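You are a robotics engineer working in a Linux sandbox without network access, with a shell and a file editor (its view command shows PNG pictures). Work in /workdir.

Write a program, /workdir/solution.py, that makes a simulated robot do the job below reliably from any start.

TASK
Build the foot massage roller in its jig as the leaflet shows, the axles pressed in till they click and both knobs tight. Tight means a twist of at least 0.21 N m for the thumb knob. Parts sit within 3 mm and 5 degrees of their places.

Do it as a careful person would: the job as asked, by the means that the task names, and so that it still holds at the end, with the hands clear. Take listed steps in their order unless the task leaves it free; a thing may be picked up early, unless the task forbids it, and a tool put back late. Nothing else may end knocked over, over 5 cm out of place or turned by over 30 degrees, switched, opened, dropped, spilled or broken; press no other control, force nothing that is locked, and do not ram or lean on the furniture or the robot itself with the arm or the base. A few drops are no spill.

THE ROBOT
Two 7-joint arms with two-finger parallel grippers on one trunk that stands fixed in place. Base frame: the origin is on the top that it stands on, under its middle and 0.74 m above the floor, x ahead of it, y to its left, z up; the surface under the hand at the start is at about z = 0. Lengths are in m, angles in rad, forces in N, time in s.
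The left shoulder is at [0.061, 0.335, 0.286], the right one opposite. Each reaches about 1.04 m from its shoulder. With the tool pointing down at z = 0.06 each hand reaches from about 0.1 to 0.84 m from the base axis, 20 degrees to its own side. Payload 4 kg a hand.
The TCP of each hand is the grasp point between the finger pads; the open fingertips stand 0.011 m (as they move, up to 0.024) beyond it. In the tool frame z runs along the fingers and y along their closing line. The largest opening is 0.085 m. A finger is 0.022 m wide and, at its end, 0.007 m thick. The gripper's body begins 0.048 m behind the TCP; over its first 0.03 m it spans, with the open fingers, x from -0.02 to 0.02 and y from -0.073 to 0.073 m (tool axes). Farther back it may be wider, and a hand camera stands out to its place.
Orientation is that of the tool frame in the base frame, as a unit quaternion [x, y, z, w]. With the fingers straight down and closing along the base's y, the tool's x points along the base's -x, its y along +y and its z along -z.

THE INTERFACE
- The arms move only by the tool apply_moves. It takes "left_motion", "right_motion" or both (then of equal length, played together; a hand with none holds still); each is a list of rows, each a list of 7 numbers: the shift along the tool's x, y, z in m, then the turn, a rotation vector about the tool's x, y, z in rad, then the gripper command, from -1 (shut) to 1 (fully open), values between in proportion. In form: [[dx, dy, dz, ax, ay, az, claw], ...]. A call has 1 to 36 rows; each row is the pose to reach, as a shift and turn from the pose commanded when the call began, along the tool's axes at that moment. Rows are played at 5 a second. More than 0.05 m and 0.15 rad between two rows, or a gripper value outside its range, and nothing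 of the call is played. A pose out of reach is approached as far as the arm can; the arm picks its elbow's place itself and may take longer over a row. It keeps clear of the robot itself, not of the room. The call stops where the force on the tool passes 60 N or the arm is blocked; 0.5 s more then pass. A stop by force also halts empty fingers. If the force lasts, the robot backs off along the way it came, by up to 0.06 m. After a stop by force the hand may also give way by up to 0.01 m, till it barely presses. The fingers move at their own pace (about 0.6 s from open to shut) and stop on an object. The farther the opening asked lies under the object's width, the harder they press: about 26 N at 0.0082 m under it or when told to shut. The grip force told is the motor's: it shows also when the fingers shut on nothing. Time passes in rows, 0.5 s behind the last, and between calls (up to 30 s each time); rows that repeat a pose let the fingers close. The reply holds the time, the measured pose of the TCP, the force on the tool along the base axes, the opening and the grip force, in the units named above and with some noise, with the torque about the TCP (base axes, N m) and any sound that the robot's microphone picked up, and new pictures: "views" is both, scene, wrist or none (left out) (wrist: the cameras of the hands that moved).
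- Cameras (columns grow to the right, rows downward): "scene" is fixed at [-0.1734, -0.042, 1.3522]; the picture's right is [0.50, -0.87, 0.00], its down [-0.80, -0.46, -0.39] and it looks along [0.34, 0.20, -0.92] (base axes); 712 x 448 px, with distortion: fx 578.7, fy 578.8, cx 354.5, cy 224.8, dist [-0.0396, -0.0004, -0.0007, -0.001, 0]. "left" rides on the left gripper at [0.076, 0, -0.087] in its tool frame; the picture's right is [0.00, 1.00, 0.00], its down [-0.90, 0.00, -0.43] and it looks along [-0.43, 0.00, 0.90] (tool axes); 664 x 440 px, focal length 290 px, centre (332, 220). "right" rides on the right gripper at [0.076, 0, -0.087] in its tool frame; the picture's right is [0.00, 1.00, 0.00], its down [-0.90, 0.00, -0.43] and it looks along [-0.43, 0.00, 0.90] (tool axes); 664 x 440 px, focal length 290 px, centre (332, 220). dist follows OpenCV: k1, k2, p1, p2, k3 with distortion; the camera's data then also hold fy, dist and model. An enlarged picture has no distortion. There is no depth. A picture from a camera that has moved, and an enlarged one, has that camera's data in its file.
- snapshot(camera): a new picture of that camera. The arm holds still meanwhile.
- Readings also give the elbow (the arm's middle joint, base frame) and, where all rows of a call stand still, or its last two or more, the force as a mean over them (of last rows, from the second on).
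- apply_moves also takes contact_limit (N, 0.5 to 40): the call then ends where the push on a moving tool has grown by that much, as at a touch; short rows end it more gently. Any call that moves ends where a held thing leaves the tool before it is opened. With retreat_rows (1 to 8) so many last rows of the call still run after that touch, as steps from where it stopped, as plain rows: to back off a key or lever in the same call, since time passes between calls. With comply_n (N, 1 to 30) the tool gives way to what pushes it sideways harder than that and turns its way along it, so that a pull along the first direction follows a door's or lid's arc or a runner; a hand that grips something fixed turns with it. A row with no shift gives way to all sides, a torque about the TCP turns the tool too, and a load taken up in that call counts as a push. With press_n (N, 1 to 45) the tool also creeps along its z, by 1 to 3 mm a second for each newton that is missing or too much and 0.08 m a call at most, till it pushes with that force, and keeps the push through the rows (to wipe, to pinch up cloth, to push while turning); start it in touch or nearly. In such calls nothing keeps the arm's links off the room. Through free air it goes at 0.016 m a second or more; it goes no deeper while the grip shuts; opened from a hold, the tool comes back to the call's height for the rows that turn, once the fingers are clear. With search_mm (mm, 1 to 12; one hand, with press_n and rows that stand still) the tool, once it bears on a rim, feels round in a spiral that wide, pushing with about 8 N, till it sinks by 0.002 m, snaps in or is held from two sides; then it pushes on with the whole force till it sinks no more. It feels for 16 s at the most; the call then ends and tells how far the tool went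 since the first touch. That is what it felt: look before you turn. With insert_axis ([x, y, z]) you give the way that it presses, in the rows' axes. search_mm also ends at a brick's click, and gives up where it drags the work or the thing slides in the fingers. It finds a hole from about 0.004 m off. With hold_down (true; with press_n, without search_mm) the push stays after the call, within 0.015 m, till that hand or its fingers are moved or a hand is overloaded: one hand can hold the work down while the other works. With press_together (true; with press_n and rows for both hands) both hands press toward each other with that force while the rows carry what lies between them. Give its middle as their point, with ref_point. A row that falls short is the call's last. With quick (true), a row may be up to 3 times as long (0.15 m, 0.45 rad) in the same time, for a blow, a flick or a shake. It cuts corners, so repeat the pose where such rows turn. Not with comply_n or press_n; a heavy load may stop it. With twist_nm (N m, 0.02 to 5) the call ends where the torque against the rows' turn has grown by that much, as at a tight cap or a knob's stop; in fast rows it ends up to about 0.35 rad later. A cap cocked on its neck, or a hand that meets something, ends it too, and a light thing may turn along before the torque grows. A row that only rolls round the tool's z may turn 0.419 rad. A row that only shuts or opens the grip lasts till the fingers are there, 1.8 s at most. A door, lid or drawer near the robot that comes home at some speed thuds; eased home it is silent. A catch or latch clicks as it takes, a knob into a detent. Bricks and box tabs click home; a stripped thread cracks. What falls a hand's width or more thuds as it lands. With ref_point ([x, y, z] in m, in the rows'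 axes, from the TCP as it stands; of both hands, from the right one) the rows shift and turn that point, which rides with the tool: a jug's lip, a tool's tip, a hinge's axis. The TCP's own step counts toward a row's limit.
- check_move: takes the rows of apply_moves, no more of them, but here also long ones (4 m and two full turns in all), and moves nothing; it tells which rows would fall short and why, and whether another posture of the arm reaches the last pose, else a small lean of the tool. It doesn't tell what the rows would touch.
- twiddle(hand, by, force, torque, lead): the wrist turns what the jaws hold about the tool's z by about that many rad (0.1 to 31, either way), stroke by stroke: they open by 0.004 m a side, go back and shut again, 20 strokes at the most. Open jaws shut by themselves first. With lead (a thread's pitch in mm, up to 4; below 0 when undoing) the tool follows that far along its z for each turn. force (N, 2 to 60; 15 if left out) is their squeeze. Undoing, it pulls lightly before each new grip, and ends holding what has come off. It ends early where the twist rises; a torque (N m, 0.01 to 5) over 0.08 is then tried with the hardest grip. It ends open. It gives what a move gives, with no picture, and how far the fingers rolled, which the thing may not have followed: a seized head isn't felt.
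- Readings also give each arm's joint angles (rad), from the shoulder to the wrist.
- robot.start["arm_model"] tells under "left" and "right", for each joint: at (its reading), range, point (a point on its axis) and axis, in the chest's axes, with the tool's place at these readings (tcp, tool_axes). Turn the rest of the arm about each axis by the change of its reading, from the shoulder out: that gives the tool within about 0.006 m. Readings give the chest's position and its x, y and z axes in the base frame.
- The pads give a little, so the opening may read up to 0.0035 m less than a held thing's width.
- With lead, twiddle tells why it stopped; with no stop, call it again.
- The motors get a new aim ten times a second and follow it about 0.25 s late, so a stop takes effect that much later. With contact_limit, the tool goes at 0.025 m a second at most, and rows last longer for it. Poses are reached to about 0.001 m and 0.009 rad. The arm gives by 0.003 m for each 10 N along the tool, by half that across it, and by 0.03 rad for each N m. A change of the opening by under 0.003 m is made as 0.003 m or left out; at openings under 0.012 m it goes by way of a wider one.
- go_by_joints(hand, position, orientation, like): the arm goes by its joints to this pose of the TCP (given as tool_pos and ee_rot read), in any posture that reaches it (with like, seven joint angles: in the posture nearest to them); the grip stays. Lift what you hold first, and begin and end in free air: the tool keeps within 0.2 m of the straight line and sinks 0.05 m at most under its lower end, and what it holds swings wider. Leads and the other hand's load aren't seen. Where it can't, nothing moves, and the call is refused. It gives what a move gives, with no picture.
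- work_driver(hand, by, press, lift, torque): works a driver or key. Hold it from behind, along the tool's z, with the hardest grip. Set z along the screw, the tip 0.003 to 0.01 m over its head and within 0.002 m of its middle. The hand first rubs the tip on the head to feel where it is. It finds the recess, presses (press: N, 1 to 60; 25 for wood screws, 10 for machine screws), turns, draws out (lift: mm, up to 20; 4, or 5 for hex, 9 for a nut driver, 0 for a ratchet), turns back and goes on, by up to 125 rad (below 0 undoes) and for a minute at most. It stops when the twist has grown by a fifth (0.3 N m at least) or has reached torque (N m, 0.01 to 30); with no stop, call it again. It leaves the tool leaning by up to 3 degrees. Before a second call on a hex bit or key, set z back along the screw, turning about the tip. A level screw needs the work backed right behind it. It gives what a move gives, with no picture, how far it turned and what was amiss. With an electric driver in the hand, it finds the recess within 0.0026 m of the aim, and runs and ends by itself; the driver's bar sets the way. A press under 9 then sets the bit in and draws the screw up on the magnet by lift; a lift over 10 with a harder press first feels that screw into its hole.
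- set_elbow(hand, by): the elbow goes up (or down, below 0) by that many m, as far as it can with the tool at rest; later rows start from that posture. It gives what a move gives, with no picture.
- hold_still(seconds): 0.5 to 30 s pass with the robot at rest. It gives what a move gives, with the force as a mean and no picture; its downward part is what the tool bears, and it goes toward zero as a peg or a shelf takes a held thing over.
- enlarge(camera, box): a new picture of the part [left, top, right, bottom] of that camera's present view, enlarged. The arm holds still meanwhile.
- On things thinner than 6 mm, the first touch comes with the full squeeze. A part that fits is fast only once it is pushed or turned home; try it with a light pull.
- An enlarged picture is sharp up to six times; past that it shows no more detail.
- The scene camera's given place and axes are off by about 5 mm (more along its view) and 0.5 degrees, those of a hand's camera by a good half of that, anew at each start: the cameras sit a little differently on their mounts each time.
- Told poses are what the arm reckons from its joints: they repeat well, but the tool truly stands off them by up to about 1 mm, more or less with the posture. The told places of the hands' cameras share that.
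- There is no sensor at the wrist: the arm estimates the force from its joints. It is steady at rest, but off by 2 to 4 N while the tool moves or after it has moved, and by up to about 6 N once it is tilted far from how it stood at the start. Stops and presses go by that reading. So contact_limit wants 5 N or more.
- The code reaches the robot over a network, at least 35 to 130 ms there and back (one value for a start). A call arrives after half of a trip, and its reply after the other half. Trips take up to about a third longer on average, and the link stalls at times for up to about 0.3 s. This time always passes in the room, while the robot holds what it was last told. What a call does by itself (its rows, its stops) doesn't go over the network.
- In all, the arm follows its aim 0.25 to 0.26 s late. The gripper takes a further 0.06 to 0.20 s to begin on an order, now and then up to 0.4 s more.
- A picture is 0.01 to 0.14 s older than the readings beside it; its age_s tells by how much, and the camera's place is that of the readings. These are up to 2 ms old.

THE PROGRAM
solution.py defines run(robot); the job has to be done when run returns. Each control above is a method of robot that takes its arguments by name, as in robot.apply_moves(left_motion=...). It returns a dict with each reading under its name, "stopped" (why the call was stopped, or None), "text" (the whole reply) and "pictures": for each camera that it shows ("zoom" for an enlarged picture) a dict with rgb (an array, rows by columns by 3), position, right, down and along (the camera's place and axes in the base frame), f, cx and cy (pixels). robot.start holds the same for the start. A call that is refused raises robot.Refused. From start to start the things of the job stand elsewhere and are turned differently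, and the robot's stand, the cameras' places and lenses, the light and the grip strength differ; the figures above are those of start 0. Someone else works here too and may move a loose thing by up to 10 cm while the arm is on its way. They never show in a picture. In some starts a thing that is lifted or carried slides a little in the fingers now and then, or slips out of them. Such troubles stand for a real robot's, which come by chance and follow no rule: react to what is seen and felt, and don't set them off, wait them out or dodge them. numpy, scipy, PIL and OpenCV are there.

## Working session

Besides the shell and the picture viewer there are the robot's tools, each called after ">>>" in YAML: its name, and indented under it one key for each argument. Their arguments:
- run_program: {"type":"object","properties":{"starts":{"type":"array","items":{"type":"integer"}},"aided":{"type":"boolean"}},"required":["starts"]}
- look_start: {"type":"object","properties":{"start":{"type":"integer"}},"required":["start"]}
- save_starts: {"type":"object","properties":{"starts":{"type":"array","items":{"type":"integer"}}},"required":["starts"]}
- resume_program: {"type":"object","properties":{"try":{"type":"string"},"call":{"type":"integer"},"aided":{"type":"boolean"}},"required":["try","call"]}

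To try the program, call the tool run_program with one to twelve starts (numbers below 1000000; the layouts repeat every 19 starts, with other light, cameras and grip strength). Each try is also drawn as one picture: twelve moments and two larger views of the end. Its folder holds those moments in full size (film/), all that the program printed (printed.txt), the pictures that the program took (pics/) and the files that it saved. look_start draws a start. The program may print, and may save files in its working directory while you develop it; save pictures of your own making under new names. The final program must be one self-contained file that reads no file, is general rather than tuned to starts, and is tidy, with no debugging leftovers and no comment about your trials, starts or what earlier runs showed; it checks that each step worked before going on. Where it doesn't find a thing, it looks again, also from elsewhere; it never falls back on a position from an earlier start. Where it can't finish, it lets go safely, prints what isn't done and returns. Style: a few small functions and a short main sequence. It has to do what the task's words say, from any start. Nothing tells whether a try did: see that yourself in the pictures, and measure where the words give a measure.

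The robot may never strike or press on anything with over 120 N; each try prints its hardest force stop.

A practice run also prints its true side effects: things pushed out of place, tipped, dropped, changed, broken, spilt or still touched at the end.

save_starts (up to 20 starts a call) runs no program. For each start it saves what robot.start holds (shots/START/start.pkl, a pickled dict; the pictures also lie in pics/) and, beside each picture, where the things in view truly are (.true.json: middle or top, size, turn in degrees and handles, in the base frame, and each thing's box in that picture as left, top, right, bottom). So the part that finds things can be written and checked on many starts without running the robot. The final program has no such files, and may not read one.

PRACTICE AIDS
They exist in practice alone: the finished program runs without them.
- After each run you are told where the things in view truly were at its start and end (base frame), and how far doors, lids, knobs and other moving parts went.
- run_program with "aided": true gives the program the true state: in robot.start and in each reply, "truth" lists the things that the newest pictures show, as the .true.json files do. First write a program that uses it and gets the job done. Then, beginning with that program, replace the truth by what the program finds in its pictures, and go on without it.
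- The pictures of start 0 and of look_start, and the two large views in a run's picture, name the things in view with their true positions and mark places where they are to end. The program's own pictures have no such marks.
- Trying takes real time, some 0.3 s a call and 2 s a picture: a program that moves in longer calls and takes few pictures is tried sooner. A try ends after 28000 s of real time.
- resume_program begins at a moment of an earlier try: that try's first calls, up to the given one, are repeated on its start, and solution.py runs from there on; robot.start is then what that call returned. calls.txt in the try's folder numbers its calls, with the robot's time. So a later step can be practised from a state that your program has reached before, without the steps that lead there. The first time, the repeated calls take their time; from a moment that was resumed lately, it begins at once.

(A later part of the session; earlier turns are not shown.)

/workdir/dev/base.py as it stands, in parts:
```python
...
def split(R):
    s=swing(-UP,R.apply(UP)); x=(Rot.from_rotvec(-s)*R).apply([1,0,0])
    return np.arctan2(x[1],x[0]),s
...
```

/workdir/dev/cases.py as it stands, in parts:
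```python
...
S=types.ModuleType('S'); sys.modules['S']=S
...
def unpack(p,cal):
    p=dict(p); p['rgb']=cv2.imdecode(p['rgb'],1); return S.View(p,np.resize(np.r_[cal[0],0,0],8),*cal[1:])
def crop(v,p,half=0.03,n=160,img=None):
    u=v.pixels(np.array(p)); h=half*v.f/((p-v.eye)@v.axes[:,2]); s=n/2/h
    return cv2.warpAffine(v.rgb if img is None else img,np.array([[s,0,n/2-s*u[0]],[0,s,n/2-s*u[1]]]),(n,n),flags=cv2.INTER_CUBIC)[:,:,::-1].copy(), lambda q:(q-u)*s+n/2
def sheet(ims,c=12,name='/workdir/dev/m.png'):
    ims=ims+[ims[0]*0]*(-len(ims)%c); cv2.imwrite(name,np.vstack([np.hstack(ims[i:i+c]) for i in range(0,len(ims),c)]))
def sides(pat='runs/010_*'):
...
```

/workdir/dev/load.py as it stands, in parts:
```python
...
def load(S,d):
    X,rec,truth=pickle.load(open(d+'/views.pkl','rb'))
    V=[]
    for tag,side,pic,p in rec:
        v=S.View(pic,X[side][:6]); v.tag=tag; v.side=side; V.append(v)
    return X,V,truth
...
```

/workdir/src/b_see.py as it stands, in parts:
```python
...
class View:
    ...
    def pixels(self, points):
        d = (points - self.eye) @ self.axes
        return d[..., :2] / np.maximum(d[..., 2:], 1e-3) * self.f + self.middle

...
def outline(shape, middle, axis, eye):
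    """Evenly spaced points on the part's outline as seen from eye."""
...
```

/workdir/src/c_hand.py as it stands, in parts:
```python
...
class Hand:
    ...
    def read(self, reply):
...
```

```bash
cd /workdir && ls runs | tail -20; for d in runs/011_*; do echo == $d; grep -v "^   again\|^   seen" $d/printed.txt | grep -n "FAILED\|play\|CRASH\|Stopped" | cut -c1-200 | head -30; done
```

```text
009_start0
009_start1
009_start6
009_start7
010_start20
010_start21
010_start22
010_start23
010_start24
010_start25
010_start29
010_start30
010_start31
010_start33
010_start34
011_start35
011_start39
011_start40
011_start43
x010_start26
== runs/011_start35
9:   play 150.2 r [ 11.9  47.2 123.4] err 1.9 0.00 {'press_n': 25} F [-1.1, -5.9, 24.2] gap 0.0101 ['heard: snap'] 
10:   play 153.0 r [ 10.9  45.9 142.1] err 11.4 0.00 {} F [0.3, -0.6, -0.2] gap 0.0203 [] [0.637, 0.541, -0.548, 1.81, 0.356, 0.883, -0.305]
15:   play 175.5 r [ 11.5   0.7 123.3] err 1.6 0.01 {'press_n': 25} F [-3.0, -4.8, 23.7] gap 0.0097 ['heard: snap'] 
16:   play 178.3 r [ 11.2   0.3 143.4] err 9.9 0.01 {} F [-3.1, 0.2, 0.2] gap 0.0191 [] [0.536, 0.478, -0.579, 1.923, 0.346, 0.843, -0.253]
21:   play 198.9 r [ 11.9 -45.8 123.9] err 1.4 0.01 {'press_n': 25} F [-2.4, -4.4, 24.1] gap 0.0101 ['heard: snap'] 
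22:   play 202.1 r [ 11.5 -46.2 144.5] err 9.4 0.01 {} F [-0.1, 0.2, 1.1] gap 0.0203 [] [0.429, 0.405, -0.586, 2.033, 0.309, 0.796, -0.421]
64:   PICK FAILED gap 0.0355
67:   PICK FAILED gap 0.0355
70:   PICK FAILED gap 0.0359
73:   PICK FAILED gap 0.0363
76:   PICK FAILED gap 0.0359
79:   PICK FAILED gap 0.0363
82:   PICK FAILED gap 0.0367
85:   PICK FAILED gap 0.0355
88:   PICK FAILED gap 0.0363
91:   PICK FAILED gap 0.0363
93:Stopped at the sleeve: it does not go in. Not fitted: sleeve, sleeve, panel, knob, knob
94:   play 740.5 r [ -75.3 -614.6  345.4] err 17.2 0.06 {} F [-0.7, -1.6, -1.2] gap 0.085 [] [-3.051, -0.339, -1.457, 1.691, -0.346, 1.475, -0.894]
== runs/011_start39
9:   play 155.8 r [ 12.1  46.5 124.6] err 2.0 0.01 {'press_n': 25} F [-3.1, -4.6, 24.9] gap 0.0097 ['heard: snap'] 
10:   play 159.2 r [ 11.3  45.8 139.4] err 15.2 0.01 {} F [-0.2, -0.2, 1.0] gap 0.0194 [] [1.623, 0.997, 1.019, 1.15, -0.813, 1.382, 0.597]
14:   play 177.9 r [ 11.3   0.4 131.2] err 6.2 0.00 {'contact_limit': 8} F [-0.2, -0.1, 1.5] gap 0.0097 ["stopped in row 6 (right hand): the force on the tool changed by as much as was asked; the comm
15:   play 195.1 r [ 11.8   0.8 130.2] err 1.2 0.01 {'press_n': 10, 'search_mm': 4} F [0.9, -1.8, 9.1] gap 0.0097 ['the right tool went since the first touch: [0.0004, 0.0006, -0.0009]'] 
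16:   play 196.3 r [ 11.6   1.  130.3] err 5.3 0.00 {'contact_limit': 8} F [0.4, 0.3, 1.2] gap 0.0097 ["stopped in row 2 (right hand): the force on the tool changed by as much as was asked; the comman
17:   play 213.5 r [ 11.    0.6 129.2] err 1.3 0.01 {'press_n': 10, 'search_mm': 4} F [-1.1, 1.3, 7.4] gap 0.0097 ['the right tool went since the first touch: [-0.0001, -0.0005, -0.0009]'] 
19:   play 215.4 r [ 11.7   1.1 127.8] err 1.6 0.01 {'press_n': 25} F [-2.9, -3.7, 24.3] gap 0.0097 ['heard: snap'] 
20:   play 218.8 r [ 10.7   0.2 144.3] err 13.5 0.00 {} F [-1.0, 0.4, 0.0] gap 0.0194 [] [1.639, 0.885, 0.96, 1.342, -0.728, 1.271, 0.393]
25:   play 240.6 r [ 12.2 -44.  120.9] err 5.3 0.01 {'press_n': 25} F [-2.2, -1.0, 21.7] gap 0.0101 ['heard: snap'] 
26:   play 243.6 r [ 10.6 -45.2 138.7] err 12.3 0.01 {} F [-0.4, -0.4, -0.3] gap 0.0205 [] [1.672, 0.827, 0.993, 1.515, -0.726, 1.197, 0.487]
50:   play 430.3 l [  6.4 -64.1 131.1] err 27.3 0.00 {'contact_limit': 8} F [-0.9, -4.5, 0.3] gap 0.0346 ["stopped in row 17 (left hand): the force on the tool changed by as much as was asked; the com
51:   play 436.9 l [  5.6 -65.8  95.5] err 35.6 0.02 {'press_n': 10, 'search_mm': 4} F [-2.0, -1.3, 1.9] gap 0.0338 ['the left tool went since the first touch: [-0.0009, -0.0015, -0.0256]', 'stopped i
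70:   PICK FAILED gap 0.0356
72:   play 576.1 r [ 30.5 -85.9 338.7] err 142.9 0.39 {} F [0.8, 0.1, -0.1] gap 0.0853 [] [1.854, 1.033, 1.744, 1.052, -0.637, 1.868, -0.414]
74:   PICK FAILED gap 0.0356
77:   PICK FAILED gap 0.0364
80:   PICK FAILED gap 0.036
83:   PICK FAILED gap 0.0364
86:   PICK FAILED gap 0.0367
89:   PICK FAILED gap 0.036
92:   PICK FAILED gap 0.0364
95:   PICK FAILED gap 0.0364
98:   PICK FAILED gap 0.0364
100:Stopped at the sleeve: it does not go in. Not fitted: sleeve, sleeve, panel, knob, knob
== runs/011_start40
9:   play 169.6 r [ 11.9  49.3 120.1] err 6.0 0.01 {'press_n': 25} F [-0.1, -4.5, 20.6] gap 0.01 ['heard: snap'] 
10:   play 173.0 r [ 10.9  46.7 135.7] err 14.5 0.01 {} F [2.4, 0.2, -0.4] gap 0.0196 [] [1.274, 0.93, -0.052, 0.939, 0.044, 1.272, -0.005]
15:   play 195.7 r [ 11.5   0.9 125.1] err 2.2 0.01 {'press_n': 25} F [-0.3, -6.0, 24.9] gap 0.0096 ['heard: snap'] 
16:   play 199.1 r [ 10.3  -1.1 139.6] err 15.6 0.01 {} F [-0.4, -0.1, 1.8] gap 0.0196 [] [1.241, 0.806, -0.068, 1.185, 0.056, 1.147, 0.003]
21:   play 223.8 r [ 11.8 -44.2 122. ] err 5.1 0.01 {'press_n': 25} F [0.6, -3.9, 22.9] gap 0.01 ['heard: snap'] 
22:   play 226.5 r [ 10.6 -46.8 139.2] err 13.0 0.01 {} F [1.1, -0.5, -0.3] gap 0.0196 [] [1.19, 0.716, -0.103, 1.379, 0.077, 1.051, 0.002]
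37:   play 350.3 l [ 179.8 -139.5   48.2] err 6.0 0.00 {'contact_limit': 6} F [0.7, 0.6, 0.9] gap 0.0356 ["stopped in row 14 (left hand): the force on the tool changed by as much as was asked; the com
49:   play 476.9 l [ 177.3 -127.4   51.4] err 6.9 0.00 {'contact_limit': 6} F [0.9, 0.5, -0.4] gap 0.0348 ["stopped in row 13 (left hand): the force on the tool changed by as much as was asked; the co
53:   play 530.4 r [ 176.6 -137.    94.2] err 9.8 0.02 {} F [0.9, -0.1, 2.4] gap 0.0344 [] [0.789, 0.794, -0.206, 1.4, 0.178, 0.983, -0.246]
73:   PICK FAILED gap 0.0364
76:   PICK FAILED gap 0.036
79:   PICK FAILED gap 0.0364
82:   PICK FAILED gap 0.036
85:   PICK FAILED gap 0.0356
88:   PICK FAILED gap 0.0364
91:   PICK FAILED gap 0.0356
94:   PICK FAILED gap 0.0364
97:   PICK FAILED gap 0.0368
100:   PICK FAILED gap 0.0364
102:Stopped at the sleeve: it does not go in. Not fitted: sleeve, sleeve, panel, knob, knob
== runs/011_start43
9:   play 160.0 r [ 11.4  46.7 125.6] err 1.6 0.00 {'press_n': 25} F [-1.2, -3.3, 23.1] gap 0.0096 ['heard: snap'] 
10:   play 162.8 r [ 10.3  45.5 141.3] err 14.3 0.00 {} F [2.5, 1.6, -0.5] gap 0.0192 [] [1.618, 0.997, 1.018, 1.138, -0.813, 1.391, 0.597]
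15:   play 189.3 r [ 12.    0.5 125.9] err 1.1 0.01 {'press_n': 25} F [-1.6, -4.3, 25.0] gap 0.0096 ['heard: snap'] 
16:   play 192.5 r [ 11.1   0.4 143.8] err 12.0 0.00 {} F [1.4, 0.7, -2.5] gap 0.0192 [] [1.677, 0.946, 1.093, 1.328, -0.833, 1.344, 0.457]
21:   play 216.6 r [ 11.9 -45.5 124.3] err 1.9 0.00 {'press_n': 25} F [-3.0, -2.4, 24.9] gap 0.01 ['heard: snap'] 
22:   play 219.6 r [ 11.3 -45.8 140.9] err 13.3 0.00 {} F [1.3, 0.8, -1.0] gap 0.0204 [] [1.719, 0.887, 1.129, 1.513, -0.829, 1.269, 0.562]
45:   play 398.6 r [-115.2  170.6  217.8] err 9.9 0.00 {} F [1.2, -0.3, -0.7] gap 0.0355 [] [1.557, 1.15, 1.21, 0.412, -1.22, 1.803, -1.714]
65:   PICK FAILED gap 0.0355
67:   play 562.7 r [ 29.8 -87.5 338.4] err 141.6 0.39 {} F [1.6, 2.2, 0.8] gap 0.0851 [] [1.859, 1.035, 1.751, 1.061, -0.639, 1.859, -0.41]
69:   PICK FAILED gap 0.0363
72:   PICK FAILED gap 0.0359
75:   PICK FAILED gap 0.0355
78:   PICK FAILED gap 0.0363
81:   PICK FAILED gap 0.0359
84:   PICK FAILED gap 0.0359
87:   PICK FAILED gap 0.0366
90:   PICK FAILED gap 0.0359
93:   PICK FAILED gap 0.0363
95:Stopped at the sleeve: it does not go in. Not fitted: sleeve, sleeve, panel, knob, knob
```

```bash
cd /workdir && cat > dev/t12.py <<'E'
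from cases import *
ims=[]
for d in sorted(glob.glob('/workdir/runs/011_*')):
    try: R=pickle.load(open(d+'/rec.pkl','rb'))
    except Exception as e: print(d,e); continue
    k=0
    for r in R:
        if r['kind']=='again' and r['shape']=='sleeve' and k<1:
            k+=1
            v=unpack(r['wide'],r['cal'])
            im=v.rgb[:,:,::-1].copy()
            m=(v.wood>0).astype(np.uint8)
            cs,_=cv2.findContours(m,cv2.RETR_LIST,cv2.CHAIN_APPROX_NONE); cv2.drawContours(im,cs,-1,(0,255,0),1)
            for u in v.pixels(S.outline(S.SLEEVE,r['middle'],r['axis'],v.eye)): cv2.circle(im,tuple(int(x) for x in u),1,(0,0,255),-1)
            ims.append(im)
sheet(ims,2)
E
cd dev && python t12.py
```

```text
(no output)
```

View /workdir/dev/m.png

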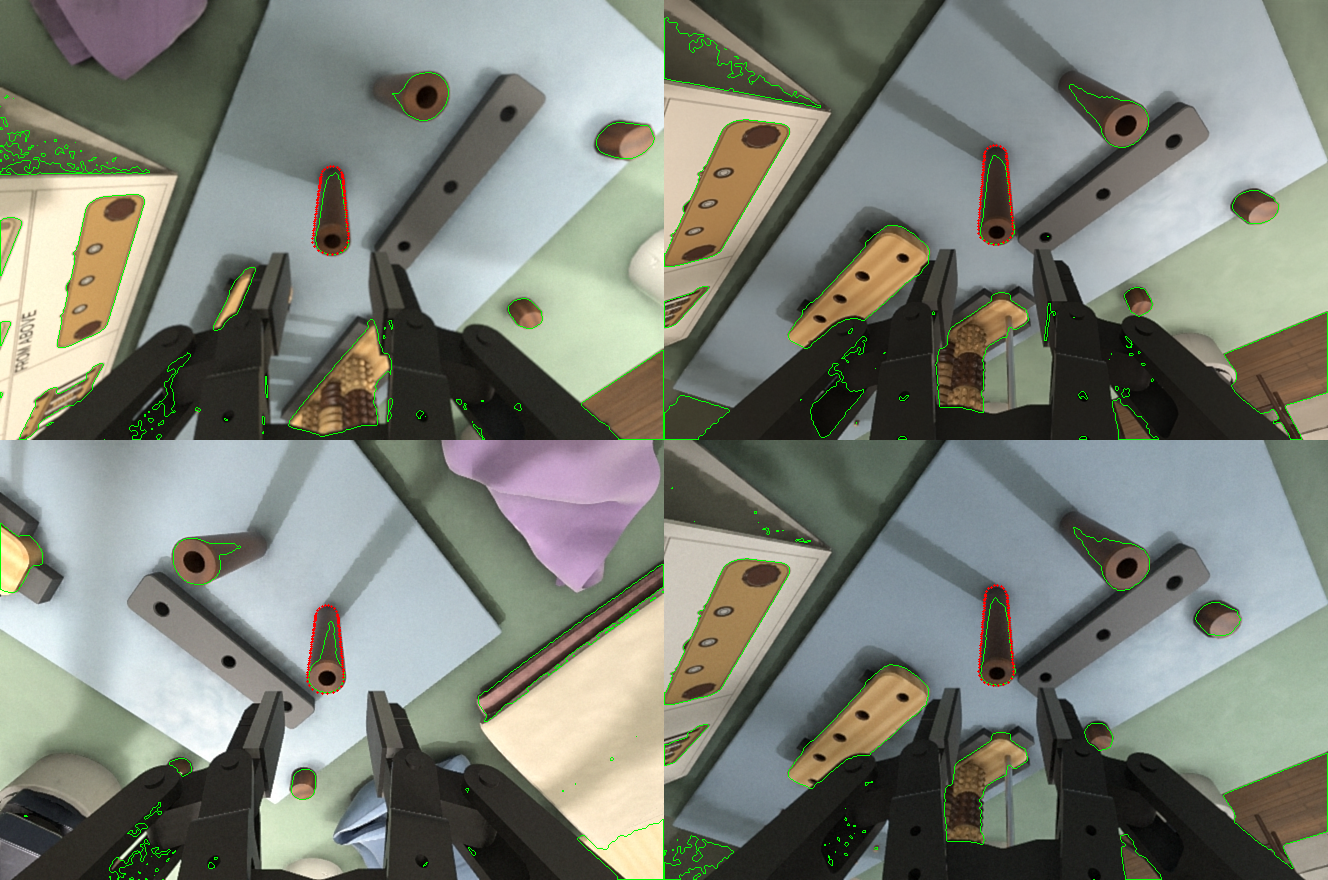

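```bash
cd /workdir && cat > dev/slides.py <<'E'
import sys,glob,re,numpy as np
np.set_printoptions(suppress=True,linewidth=200)
for d in sorted(glob.glob('/workdir/runs/%s_*'%sys.argv[1])):
    L=open(d+'/printed.txt').read().split('\n'); shut=None; n=0
    for l in L:
        if ' MOVE ' in l: mv=l
        m=re.match(r'\s+hand (\w+) ([\d.]+) gap ([\d.]+) rel (\[.*?\]|None) tilt (\S+)',l)
        if m:
            rel=None if m[4]=='None' else np.array(m[4][1:-1].split(),float)
            if m[1]=='shut': shut=(rel,m[5]); n+=1
            elif rel is None or shut[0] is None or np.linalg.norm(rel-shut[0])>float(sys.argv[2]): print(d[-9:],mv[:60],'|',shut,'->',rel,m[5],m[3])
    print(d,n,'grasps')
E
python dev/slides.py 011 1.0; sed -n 1,200p runs/011_start39/printed.txt | grep -v "seen" | sed -n '12,24p;58,66p' | cut -c1-330; grep -v seen runs/011_start40/printed.txt | sed -n '42,68p' | cut -c1-220
```

```text
1_start35 203 MOVE right pale studded roller [ 25.9 254.4  31.7] ax [0 | (array([ 0.3, -0.9, 16.3]), '0') -> [-0.3 -0.6 15.2] 0 0.0351
1_start35 231 MOVE right ribbed roller [-46.3 227.   27.3] ax [0. 0. 1 | (array([-2.5, -0.8, 16.4]), '1') -> [-1.4 -0.6 16.3] 1 0.0339
1_start35 257 MOVE right pale studded roller [-124.7  291.5   17.7] ax | (array([-1.5,  0. , 19.7]), '0') -> [-0.6 -0.8 18.5] 0 0.0343
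1_start35 304 MOVE right pale ribbed roller [ 49.8 175.6  27.3] ax [0. | (array([-2.8, -0.7, 17.8]), '0') -> [-2.4 -0.3 16.8] 0 0.0343
1_start35 330 MOVE right studded roller [209.1 242.5  31.7] ax [0. 0.  | (array([-1.2, -0.9, 18.9]), '1') -> [ 1.  -1.1 17.6] 1 0.0351
1_start35 354 MOVE right pale studded roller [ 58.8 334.6  31.7] ax [0 | (array([-1.6, -0.8, 18.6]), '0') -> [-0.1 -0.7 18.1] 0 0.0343
1_start35 377 MOVE right pale ribbed roller [ 99.8 250.7  27.3] ax [0. | (array([-1.3, -0.3, 16.5]), '0') -> [-0.8 -0.5 15.4] 1 0.0355
/workdir/runs/011_start35 13 grasps
1_start39 160 MOVE right axle [  56.5 -199.6   30. ] ax [0. 0. 1.] lea | (array([ 0.6, -0.5, 40. ]), '0') -> [ 1.2 -0.1 45.4] 0 0.0097
1_start39 220 MOVE right axle [  56.5 -330.3   30.2] ax [0. 0. 1.] lea | (array([ 1.1, -0.8, 39.8]), '0') -> [ 1.6  0.5 40. ] 0 0.0101
1_start39 245 MOVE left pale studded roller [103.3 367.9  31.7] ax [0. | (array([-0. , -0.3, 17.4]), '0') -> [ 0.3  0.4 18.2] 0 0.0338
1_start39 335 MOVE left studded roller [216.7 321.8  31.7] ax [0. 0. 1 | (array([-0.9,  0.1, 17.1]), '0') -> [-0.  -0.3 18.1] 0 0.0356
1_start39 363 MOVE left pale ribbed roller [181.3 389.8  27.3] ax [0.  | (array([-1.5,  0.1, 16.1]), '1') -> [-0.7  0.2 16.7] 1 0.036
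1_start39 393 MOVE left studded roller [-115.2  166.8   17.1] ax [1.   | (array([ 0.2, -0.5, 21.6]), '90') -> [-1.1  0.4 21.7] 179 0.0346
/workdir/runs/011_start39 13 grasps
1_start40 133 MOVE right axle [  54.7 -199.7   29.8] ax [0. 0. 1.] lea | (array([-0.6,  0.5, 39.2]), '0') -> [-0.2 -0.4 39.8] 1 0.01
/workdir/runs/011_start40 15 grasps
1_start43 164 MOVE right axle [  55.6 -199.7   29.9] ax [0. 0. 1.] lea | (array([-1. , -0.3, 39.4]), '0') -> [-0.8 -0.2 41. ] 0 0.0096
1_start43 256 MOVE left ribbed roller [ -0.4 272.9  27.3] ax [0. 0. 1. | (array([ 0.4,  0.4, 19.3]), '0') -> [ 0.9 -0.1 18.5] 0 0.0355
1_start43 283 MOVE left pale studded roller [ 87.5 376.9  31.7] ax [0. | (array([ 0.6,  0.3, 16.4]), '0') -> [ 0.4  0.2 21.8] 1 0.0344
1_start43 515 MOVE left ribbed roller [ 63.4 228.   27.3] ax [0. 0. 1. | (array([ 1. ,  0.4, 19.2]), '0') -> [ 0.1  0.1 18.8] 0 0.0359
/workdir/runs/011_start43 13 grasps
160 MOVE right axle [  56.5 -199.6   30. ] ax [0. 0. 1.] lean 0 head 45 -> GOAL [11.  0. 32.] [0. 0. 1.] head 60
   again [ 0.  -0.5  0. ] 0.84
   hand shut 167.8 gap 0.0097 rel [ 0.6 -0.5 40. ] tilt 0 q [ 1.6  0.8  1.2  1.9 -0.8  1.1  0.7]
   hand over 175.8 gap 0.0097 rel [ 1.2 -0.1 45.4] tilt 0 q [ 1.7  0.9  1.1  1.3 -0.8  1.4  0.5]
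   play 177.9 r [ 11.3   0.4 131.2] err 6.2 0.00 {'contact_limit': 8} F [-0.2, -0.1, 1.5] gap 0.0097 ["stopped in row 6 (right hand): the force on the tool changed by as much as was asked; the commanded pose now lies on the row's line, as far along as the tool got"] 
   play 195.1 r [ 11.8   0.8 130.2] err 1.2 0.01 {'press_n': 10, 'search_mm': 4} F [0.9, -1.8, 9.1] gap 0.0097 ['the right tool went since the first touch: [0.0004, 0.0006, -0.0009]'] 
   play 196.3 r [ 11.6   1.  130.3] err 5.3 0.00 {'contact_limit': 8} F [0.4, 0.3, 1.2] gap 0.0097 ["stopped in row 2 (right hand): the force on the tool changed by as much as was asked; the commanded pose now lies on the row's line, as far along as the tool got"] 
   play 213.5 r [ 11.    0.6 129.2] err 1.3 0.01 {'press_n': 10, 'search_mm': 4} F [-1.1, 1.3, 7.4] gap 0.0097 ['the right tool went since the first touch: [-0.0001, -0.0005, -0.0009]'] 
   lowered [ 11.    0.6 129.2] 0.0097
   play 215.4 r [ 11.7   1.1 127.8] err 1.6 0.01 {'press_n': 25} F [-2.9, -3.7, 24.3] gap 0.0097 ['heard: snap'] 
   play 218.8 r [ 10.7   0.2 144.3] err 13.5 0.00 {} F [-1.0, 0.4, 0.0] gap 0.0194 [] [1.639, 0.885, 0.96, 1.342, -0.728, 1.271, 0.393]
220 MOVE right axle [  56.5 -330.3   30.2] ax [0. 0. 1.] lean 0 head 30 -> GOAL [ 11. -46.  32.] [0. 0. 1.] head 60
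   again [-0.4 -0.2  0. ] 0.95
   hand over 426.2 gap 0.0346 rel [-1.1  0.4 21.7] tilt 179 q [ 1.   0.8 -0.5  1.7  0.6  1.8  0.1]
   play 430.3 l [  6.4 -64.1 131.1] err 27.3 0.00 {'contact_limit': 8} F [-0.9, -4.5, 0.3] gap 0.0346 ["stopped in row 17 (left hand): the force on the tool changed by as much as was asked; the commanded pose now lies on the row's line, as far along as the tool got"] 
   play 436.9 l [  5.6 -65.8  95.5] err 35.6 0.02 {'press_n': 10, 'search_mm': 4} F [-2.0, -1.3, 1.9] gap 0.0338 ['the left tool went since the first touch: [-0.0009, -0.0015, -0.0256]', 'stopped in row 4 (left hand): it sank and bears again, or is held from two sides; the commanded pose is now the measured one'] 
   lowered [  5.7 -65.6 103.4] 0.0338
442 MOVE left pale studded roller [-113.6  318.7   17.7] ax [0. 0. 1.] lean 16 head 15 -> GOAL [ 11.  46. 122.] [0. 0. 1.] head 285
   again [-0.7 -0.4  0. ] 0.56
   hand shut 457.5 gap 0.0356 rel [-0.7  0.5 19.8] tilt 0 q [-0.6  0.6  0.3  2.4 -0.1  0.4  0.7]
   hand over 465.1 gap 0.0356 rel [-0.2 -0.3 19.6] tilt 0 q [ 0.4  0.2 -0.3  2.1  0.2  1.1  0.5]
   lowered [ 12.4  40.6 139.7] 0.0356
   again [ 0.8 -0.2  0. ] 0.68
   hand shut 335.4 gap 0.0356 rel [ 1.4  0.1 16.2] tilt 1 q [-0.4  0.6 -0.1  2.   0.1  0.5 -2.4]
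   play 350.3 l [ 179.8 -139.5   48.2] err 6.0 0.00 {'contact_limit': 6} F [0.7, 0.6, 0.9] gap 0.0356 ["stopped in row 14 (left hand): the force on the tool changed by as much as was asked; the commanded pose now lies on
354 SURVEY 0.18 -0.14
374 MOVE right studded roller [ 181.5 -140.    31.7] ax [0. 0. 1.] lean 0 head 45 -> GOAL [11. 46. 93.] [0. 0. 1.] head 75
   again [0.1 0.  0. ] 0.88
   hand shut 396.6 gap 0.0352 rel [ 2.   0.1 16.5] tilt 0 q [ 0.8  0.8 -0.2  1.5  0.2  0.8 -0.2]
   hand over 407.3 gap 0.0352 rel [ 2.  -0.  16.6] tilt 0 q [ 1.2  0.9 -0.3  0.8  0.2  1.4 -0.1]
   lowered [ 11.2  45.8 107.9] 0.0352
417 MOVE right pale ribbed roller [ 50.5 176.   27.3] ax [0. 0. 1.] lean -16 head 90 -> GOAL [11.  0. 93.] [0. 0. 1.] head 75
   again [-0.3  0.3  0. ] 0.48
   hand shut 426.8 gap 0.034 rel [ 0.4 -0.4 21.1] tilt 0 q [ 1.2  1.2 -0.3  0.7  0.2  1.   0.2]
   hand over 435.3 gap 0.034 rel [ 0.6  0.4 21.2] tilt 0 q [ 1.1  0.6 -0.3  1.5  0.2  0.8 -0.1]
   lowered [  9.5  -5.  111.7] 0.034
444 MOVE left studded roller [-96.1 169.9  17.7] ax [0. 0. 1.] lean 33 head 45 -> rest [ 180. -139.   32.] [0. 0. 1.] head 105
   again [-1.7 -0.6  0. ] 0.57
   hand shut 465.0 gap 0.0348 rel [ 1.4  0.5 22.1] tilt 0 q [-0.8  0.7 -0.   2.4  0.1  0.6 -0. ]
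   play 476.9 l [ 177.3 -127.4   51.4] err 6.9 0.00 {'contact_limit': 6} F [0.9, 0.5, -0.4] gap 0.0348 ["stopped in row 13 (left hand): the force on the tool changed by as much as was asked; the commanded pose now lies o
482 SURVEY 0.18 -0.14
505 MOVE right studded roller [ 180.2 -138.1   31.7] ax [0. 0. 1.] lean 0 head 45 -> GOAL [ 11. -46.  93.] [0. 0. 1.] head 75
   again [0.1 0.3 0. ] 0.91
   hand shut 528.7 gap 0.0344 rel [ 0.7 -0.3 21. ] tilt 0 q [ 0.8  0.8 -0.2  1.5  0.2  0.8 -0.2]
   play 530.4 r [ 176.6 -137.    94.2] err 9.8 0.02 {} F [0.9, -0.1, 2.4] gap 0.0344 [] [0.789, 0.794, -0.206, 1.4, 0.178, 0.983, -0.246]
   hand over 536.5 gap 0.0344 rel [ 1.4  0.1 21.3] tilt 0 q [ 1.1  0.7 -0.4  1.3  0.2  1.2 -0.1]
   lowered [ 11.6 -45.9 107.4] 0.0344
546 MOVE left pale studded roller [179.4 373.8  31.7] ax [0. 0. 1.] lean 8 head 45 -> GOAL [ 11.  46. 122.] [0. 0. 1.] head 315
   again [ 0.3 -0.1  0. ] 0.38
```

```bash
cd /workdir && cat dev/t7.py dev/dry.py; cat runs/011_start39/calls.txt | sed -n 1,5p; wc -l runs/011_start39/calls.txt; ls runs/011_start39 ; ls runs/011_start39/pics | wc -l; du -sh runs
```

```text
from cases import *
from multiprocessing import Pool
def f(a):
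    st,r,T=a; out=[]
    for p,z in zip(r['spots'],r['zoom']):
        V=[unpack(q,r['cal']) for q in z]; P=S.identify(V,p); t=min(T,key=lambda t:np.linalg.norm((P.middle-t['c'])[:2])); c=t['c']-[0,0,0.0535*('axle' in t['name'])]; e=(P.middle-c)*1000
        tilt=np.degrees(np.arccos(P.axis[2] if P.shape is S.KNOB else abs(P.axis[2]))); known=np.linalg.norm(e[:2])<12
        tt=t['tilt'] if 'knob' in t['name'] else min(t['tilt'],180-t['tilt'])
        bad=P.cost>0.9 or tilt>5 or known and (P.shape.name not in t['name'] or abs(e).max()>2.5 or abs(tilt-tt)>5)
        ims=[]
        if bad:
            for v in V:
                c,g=crop(v,P.middle,0.035,128); cv2.polylines(c,[(g(v.pixels(S.outline(P.shape,P.middle,P.axis,v.eye)))*8).astype(np.int32)],True,(0,255,0),1,cv2.LINE_AA,3); ims.append(c)
            ims+=[c*0]*(4-len(ims))
        out.append((P.shape.name,P.cost,P.pale,tilt,e if known else None,bad and f"{st} {P.shape.name} {P.middle.round(3)} c {P.cost:.2f} tilt {tilt:.0f} "+(f"{t['name']} {tt} {e.round(1)}" if known else '?'),ims))
    return out
R=sum(Pool(2).imap(f,sides(sys.argv[1] if sys.argv[1:] else 'runs/010_*')),[])
for n in sorted({r[0] for r in R}):
    L=[r for r in R if r[0]==n]; E=np.array([r[4] for r in L if r[4] is not None]); p=np.array([r[2] for r in L])
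    print(n,len(L),'cost',np.percentile([r[1] for r in L],[50,90,100]).round(2),'pale',p[p<0].max(initial=-1).round(2),p[p>0].min(initial=1).round(2),'err',E.mean(0).round(1),E.std(0).round(1))
for r in R:
    if r[5]: print(r[5])
sheet(sum([r[6] for r in R],[])[:120])
from cases import *
from lay import layout
from multiprocessing import Pool
import os
def bench(s):
    T=layout(s)
    for d in glob.glob(f'/workdir/runs/*010_start{s+19}'): T+=pickle.load(open(d+'/views.pkl','rb'))[1]
    if s==0: T+=layout(19)
    J=np.array([t for t in T if t['name']=='side panel'][0]['centre'])*[1,1,0]-[0.145,0,0]
    B=S.Bench(types.SimpleNamespace(start=pickle.load(open('/workdir/shots/0/start.pkl','rb'))))
    for h in B.hands: h.jig=J; h.read(h.reply)
    for t in T:
        sh=[q for q in (S.STUDDED,S.RIBBED,S.KNOB,S.SLEEVE,S.AXLE,S.PANEL) if q.name in t['name']]
        if not sh: continue
        c=np.array(t['centre'])-J-[0,0,0.0547*(sh[0] is S.AXLE)]; a=np.radians(t['tilt'])
        if t['tilt']==0 and sh[0] not in (S.AXLE,S.PANEL): c[2]=sh[0].foot+0.014*(c[2]-sh[0].foot>0.007)
        if all(np.linalg.norm(p.middle-c)>0.01 for p in B.loose): B.loose.append(S.Part(sh[0],c,S.along(np.array([-np.sin(a),0,np.cos(a)])) if a else S.Rot.identity(),'pale' in t['name']))
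    return B,J
def f(s):
    B,J=bench(s); out=[]; t0=time.time()
    for goal,_ in S.leaflet():
        for k in range(5):
            if not [p for p in B.loose if p.shape is goal.shape and p.pale==goal.pale]: out.append('?'); break
            try: m=B.next_move(goal)
            except S.Stuck as e: out.append(f'STUCK({goal.shape.name} {[p.middle.round(3).tolist() for p in B.find(goal.shape,goal.pale)]})'); break
            for h in B.hands: h.parked=h is not m.hand
            B.loose.remove(m.part); lean=round(np.degrees(S.LEANS[m.source[1][0]])) if goal.shape is not S.PANEL else 0
            n=m.part.shape.name[:2]; out.append((n.upper() if m.hand.side=='left' else n)+(str(lean) if lean else '')+('' if m.target[0] is goal else '>'))
            if m.target[0] is goal: break
            B.loose.append(S.replace(m.target[0],pale=m.part.pale,frame=S.along(m.target[0].axis)))
        B.fitted.append(goal)
    return f'{s} '+' '.join(out)+f' {time.time()-t0:.0f}s'
if __name__=='__main__':
    for l in Pool(2).imap(f,[int(a) for a in sys.argv[1:]] or range(19)): print(l)
1 3.0 s apply_moves
2 4.3 s apply_moves
3 4.3 s snapshot
4 5.9 s apply_moves
5 6.6 s apply_moves
646 runs/011_start39/calls.txt
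calls.txt
film
film.png
final.png
pics
printed.txt
rec.pkl
solution.py
598
1.7G	runs
```

```bash
cd /workdir && rm -rf runs/011_*/pics runs/00[1-8]_*/pics; cat > dev/t12.py <<'E'
from cases import *
ims=[]
def show(v,p,half):
    for img in (None, cv2.applyColorMap(np.clip((v.red+0.2)*255/0.4,0,255).astype(np.uint8),cv2.COLORMAP_JET)[:,:,::-1].copy(), np.dstack([(v.red>-0.06)*np.uint8(255),(v.wood>0)*np.uint8(255),(v.red>-0.09)*np.uint8(255)])):
        ims.append(crop(v,p,half,160,img)[0])
for d in sorted(glob.glob('/workdir/runs/011_*')):
    R=pickle.load(open(d+'/rec.pkl','rb'))
    r=[r for r in R if r['kind']=='again' and r['shape']=='sleeve'][0]
    show(unpack(r['wide'],r['cal']),r['middle'],0.06)
for k,(st,r,T) in enumerate(sides()):
    if r['side']=='right' and st in (20,22,24,30):
        t=[t for t in T if 'sleeve' in t['name']][0]
        i=np.argmin([np.linalg.norm((p-t['c'])[:2]) for p in r['spots']])
        for q in r['zoom'][i]: show(unpack(q,r['cal']),t['c'],0.05)
sheet(ims,9)
E
cd dev && python t12.py
```

```text
(no output)
```

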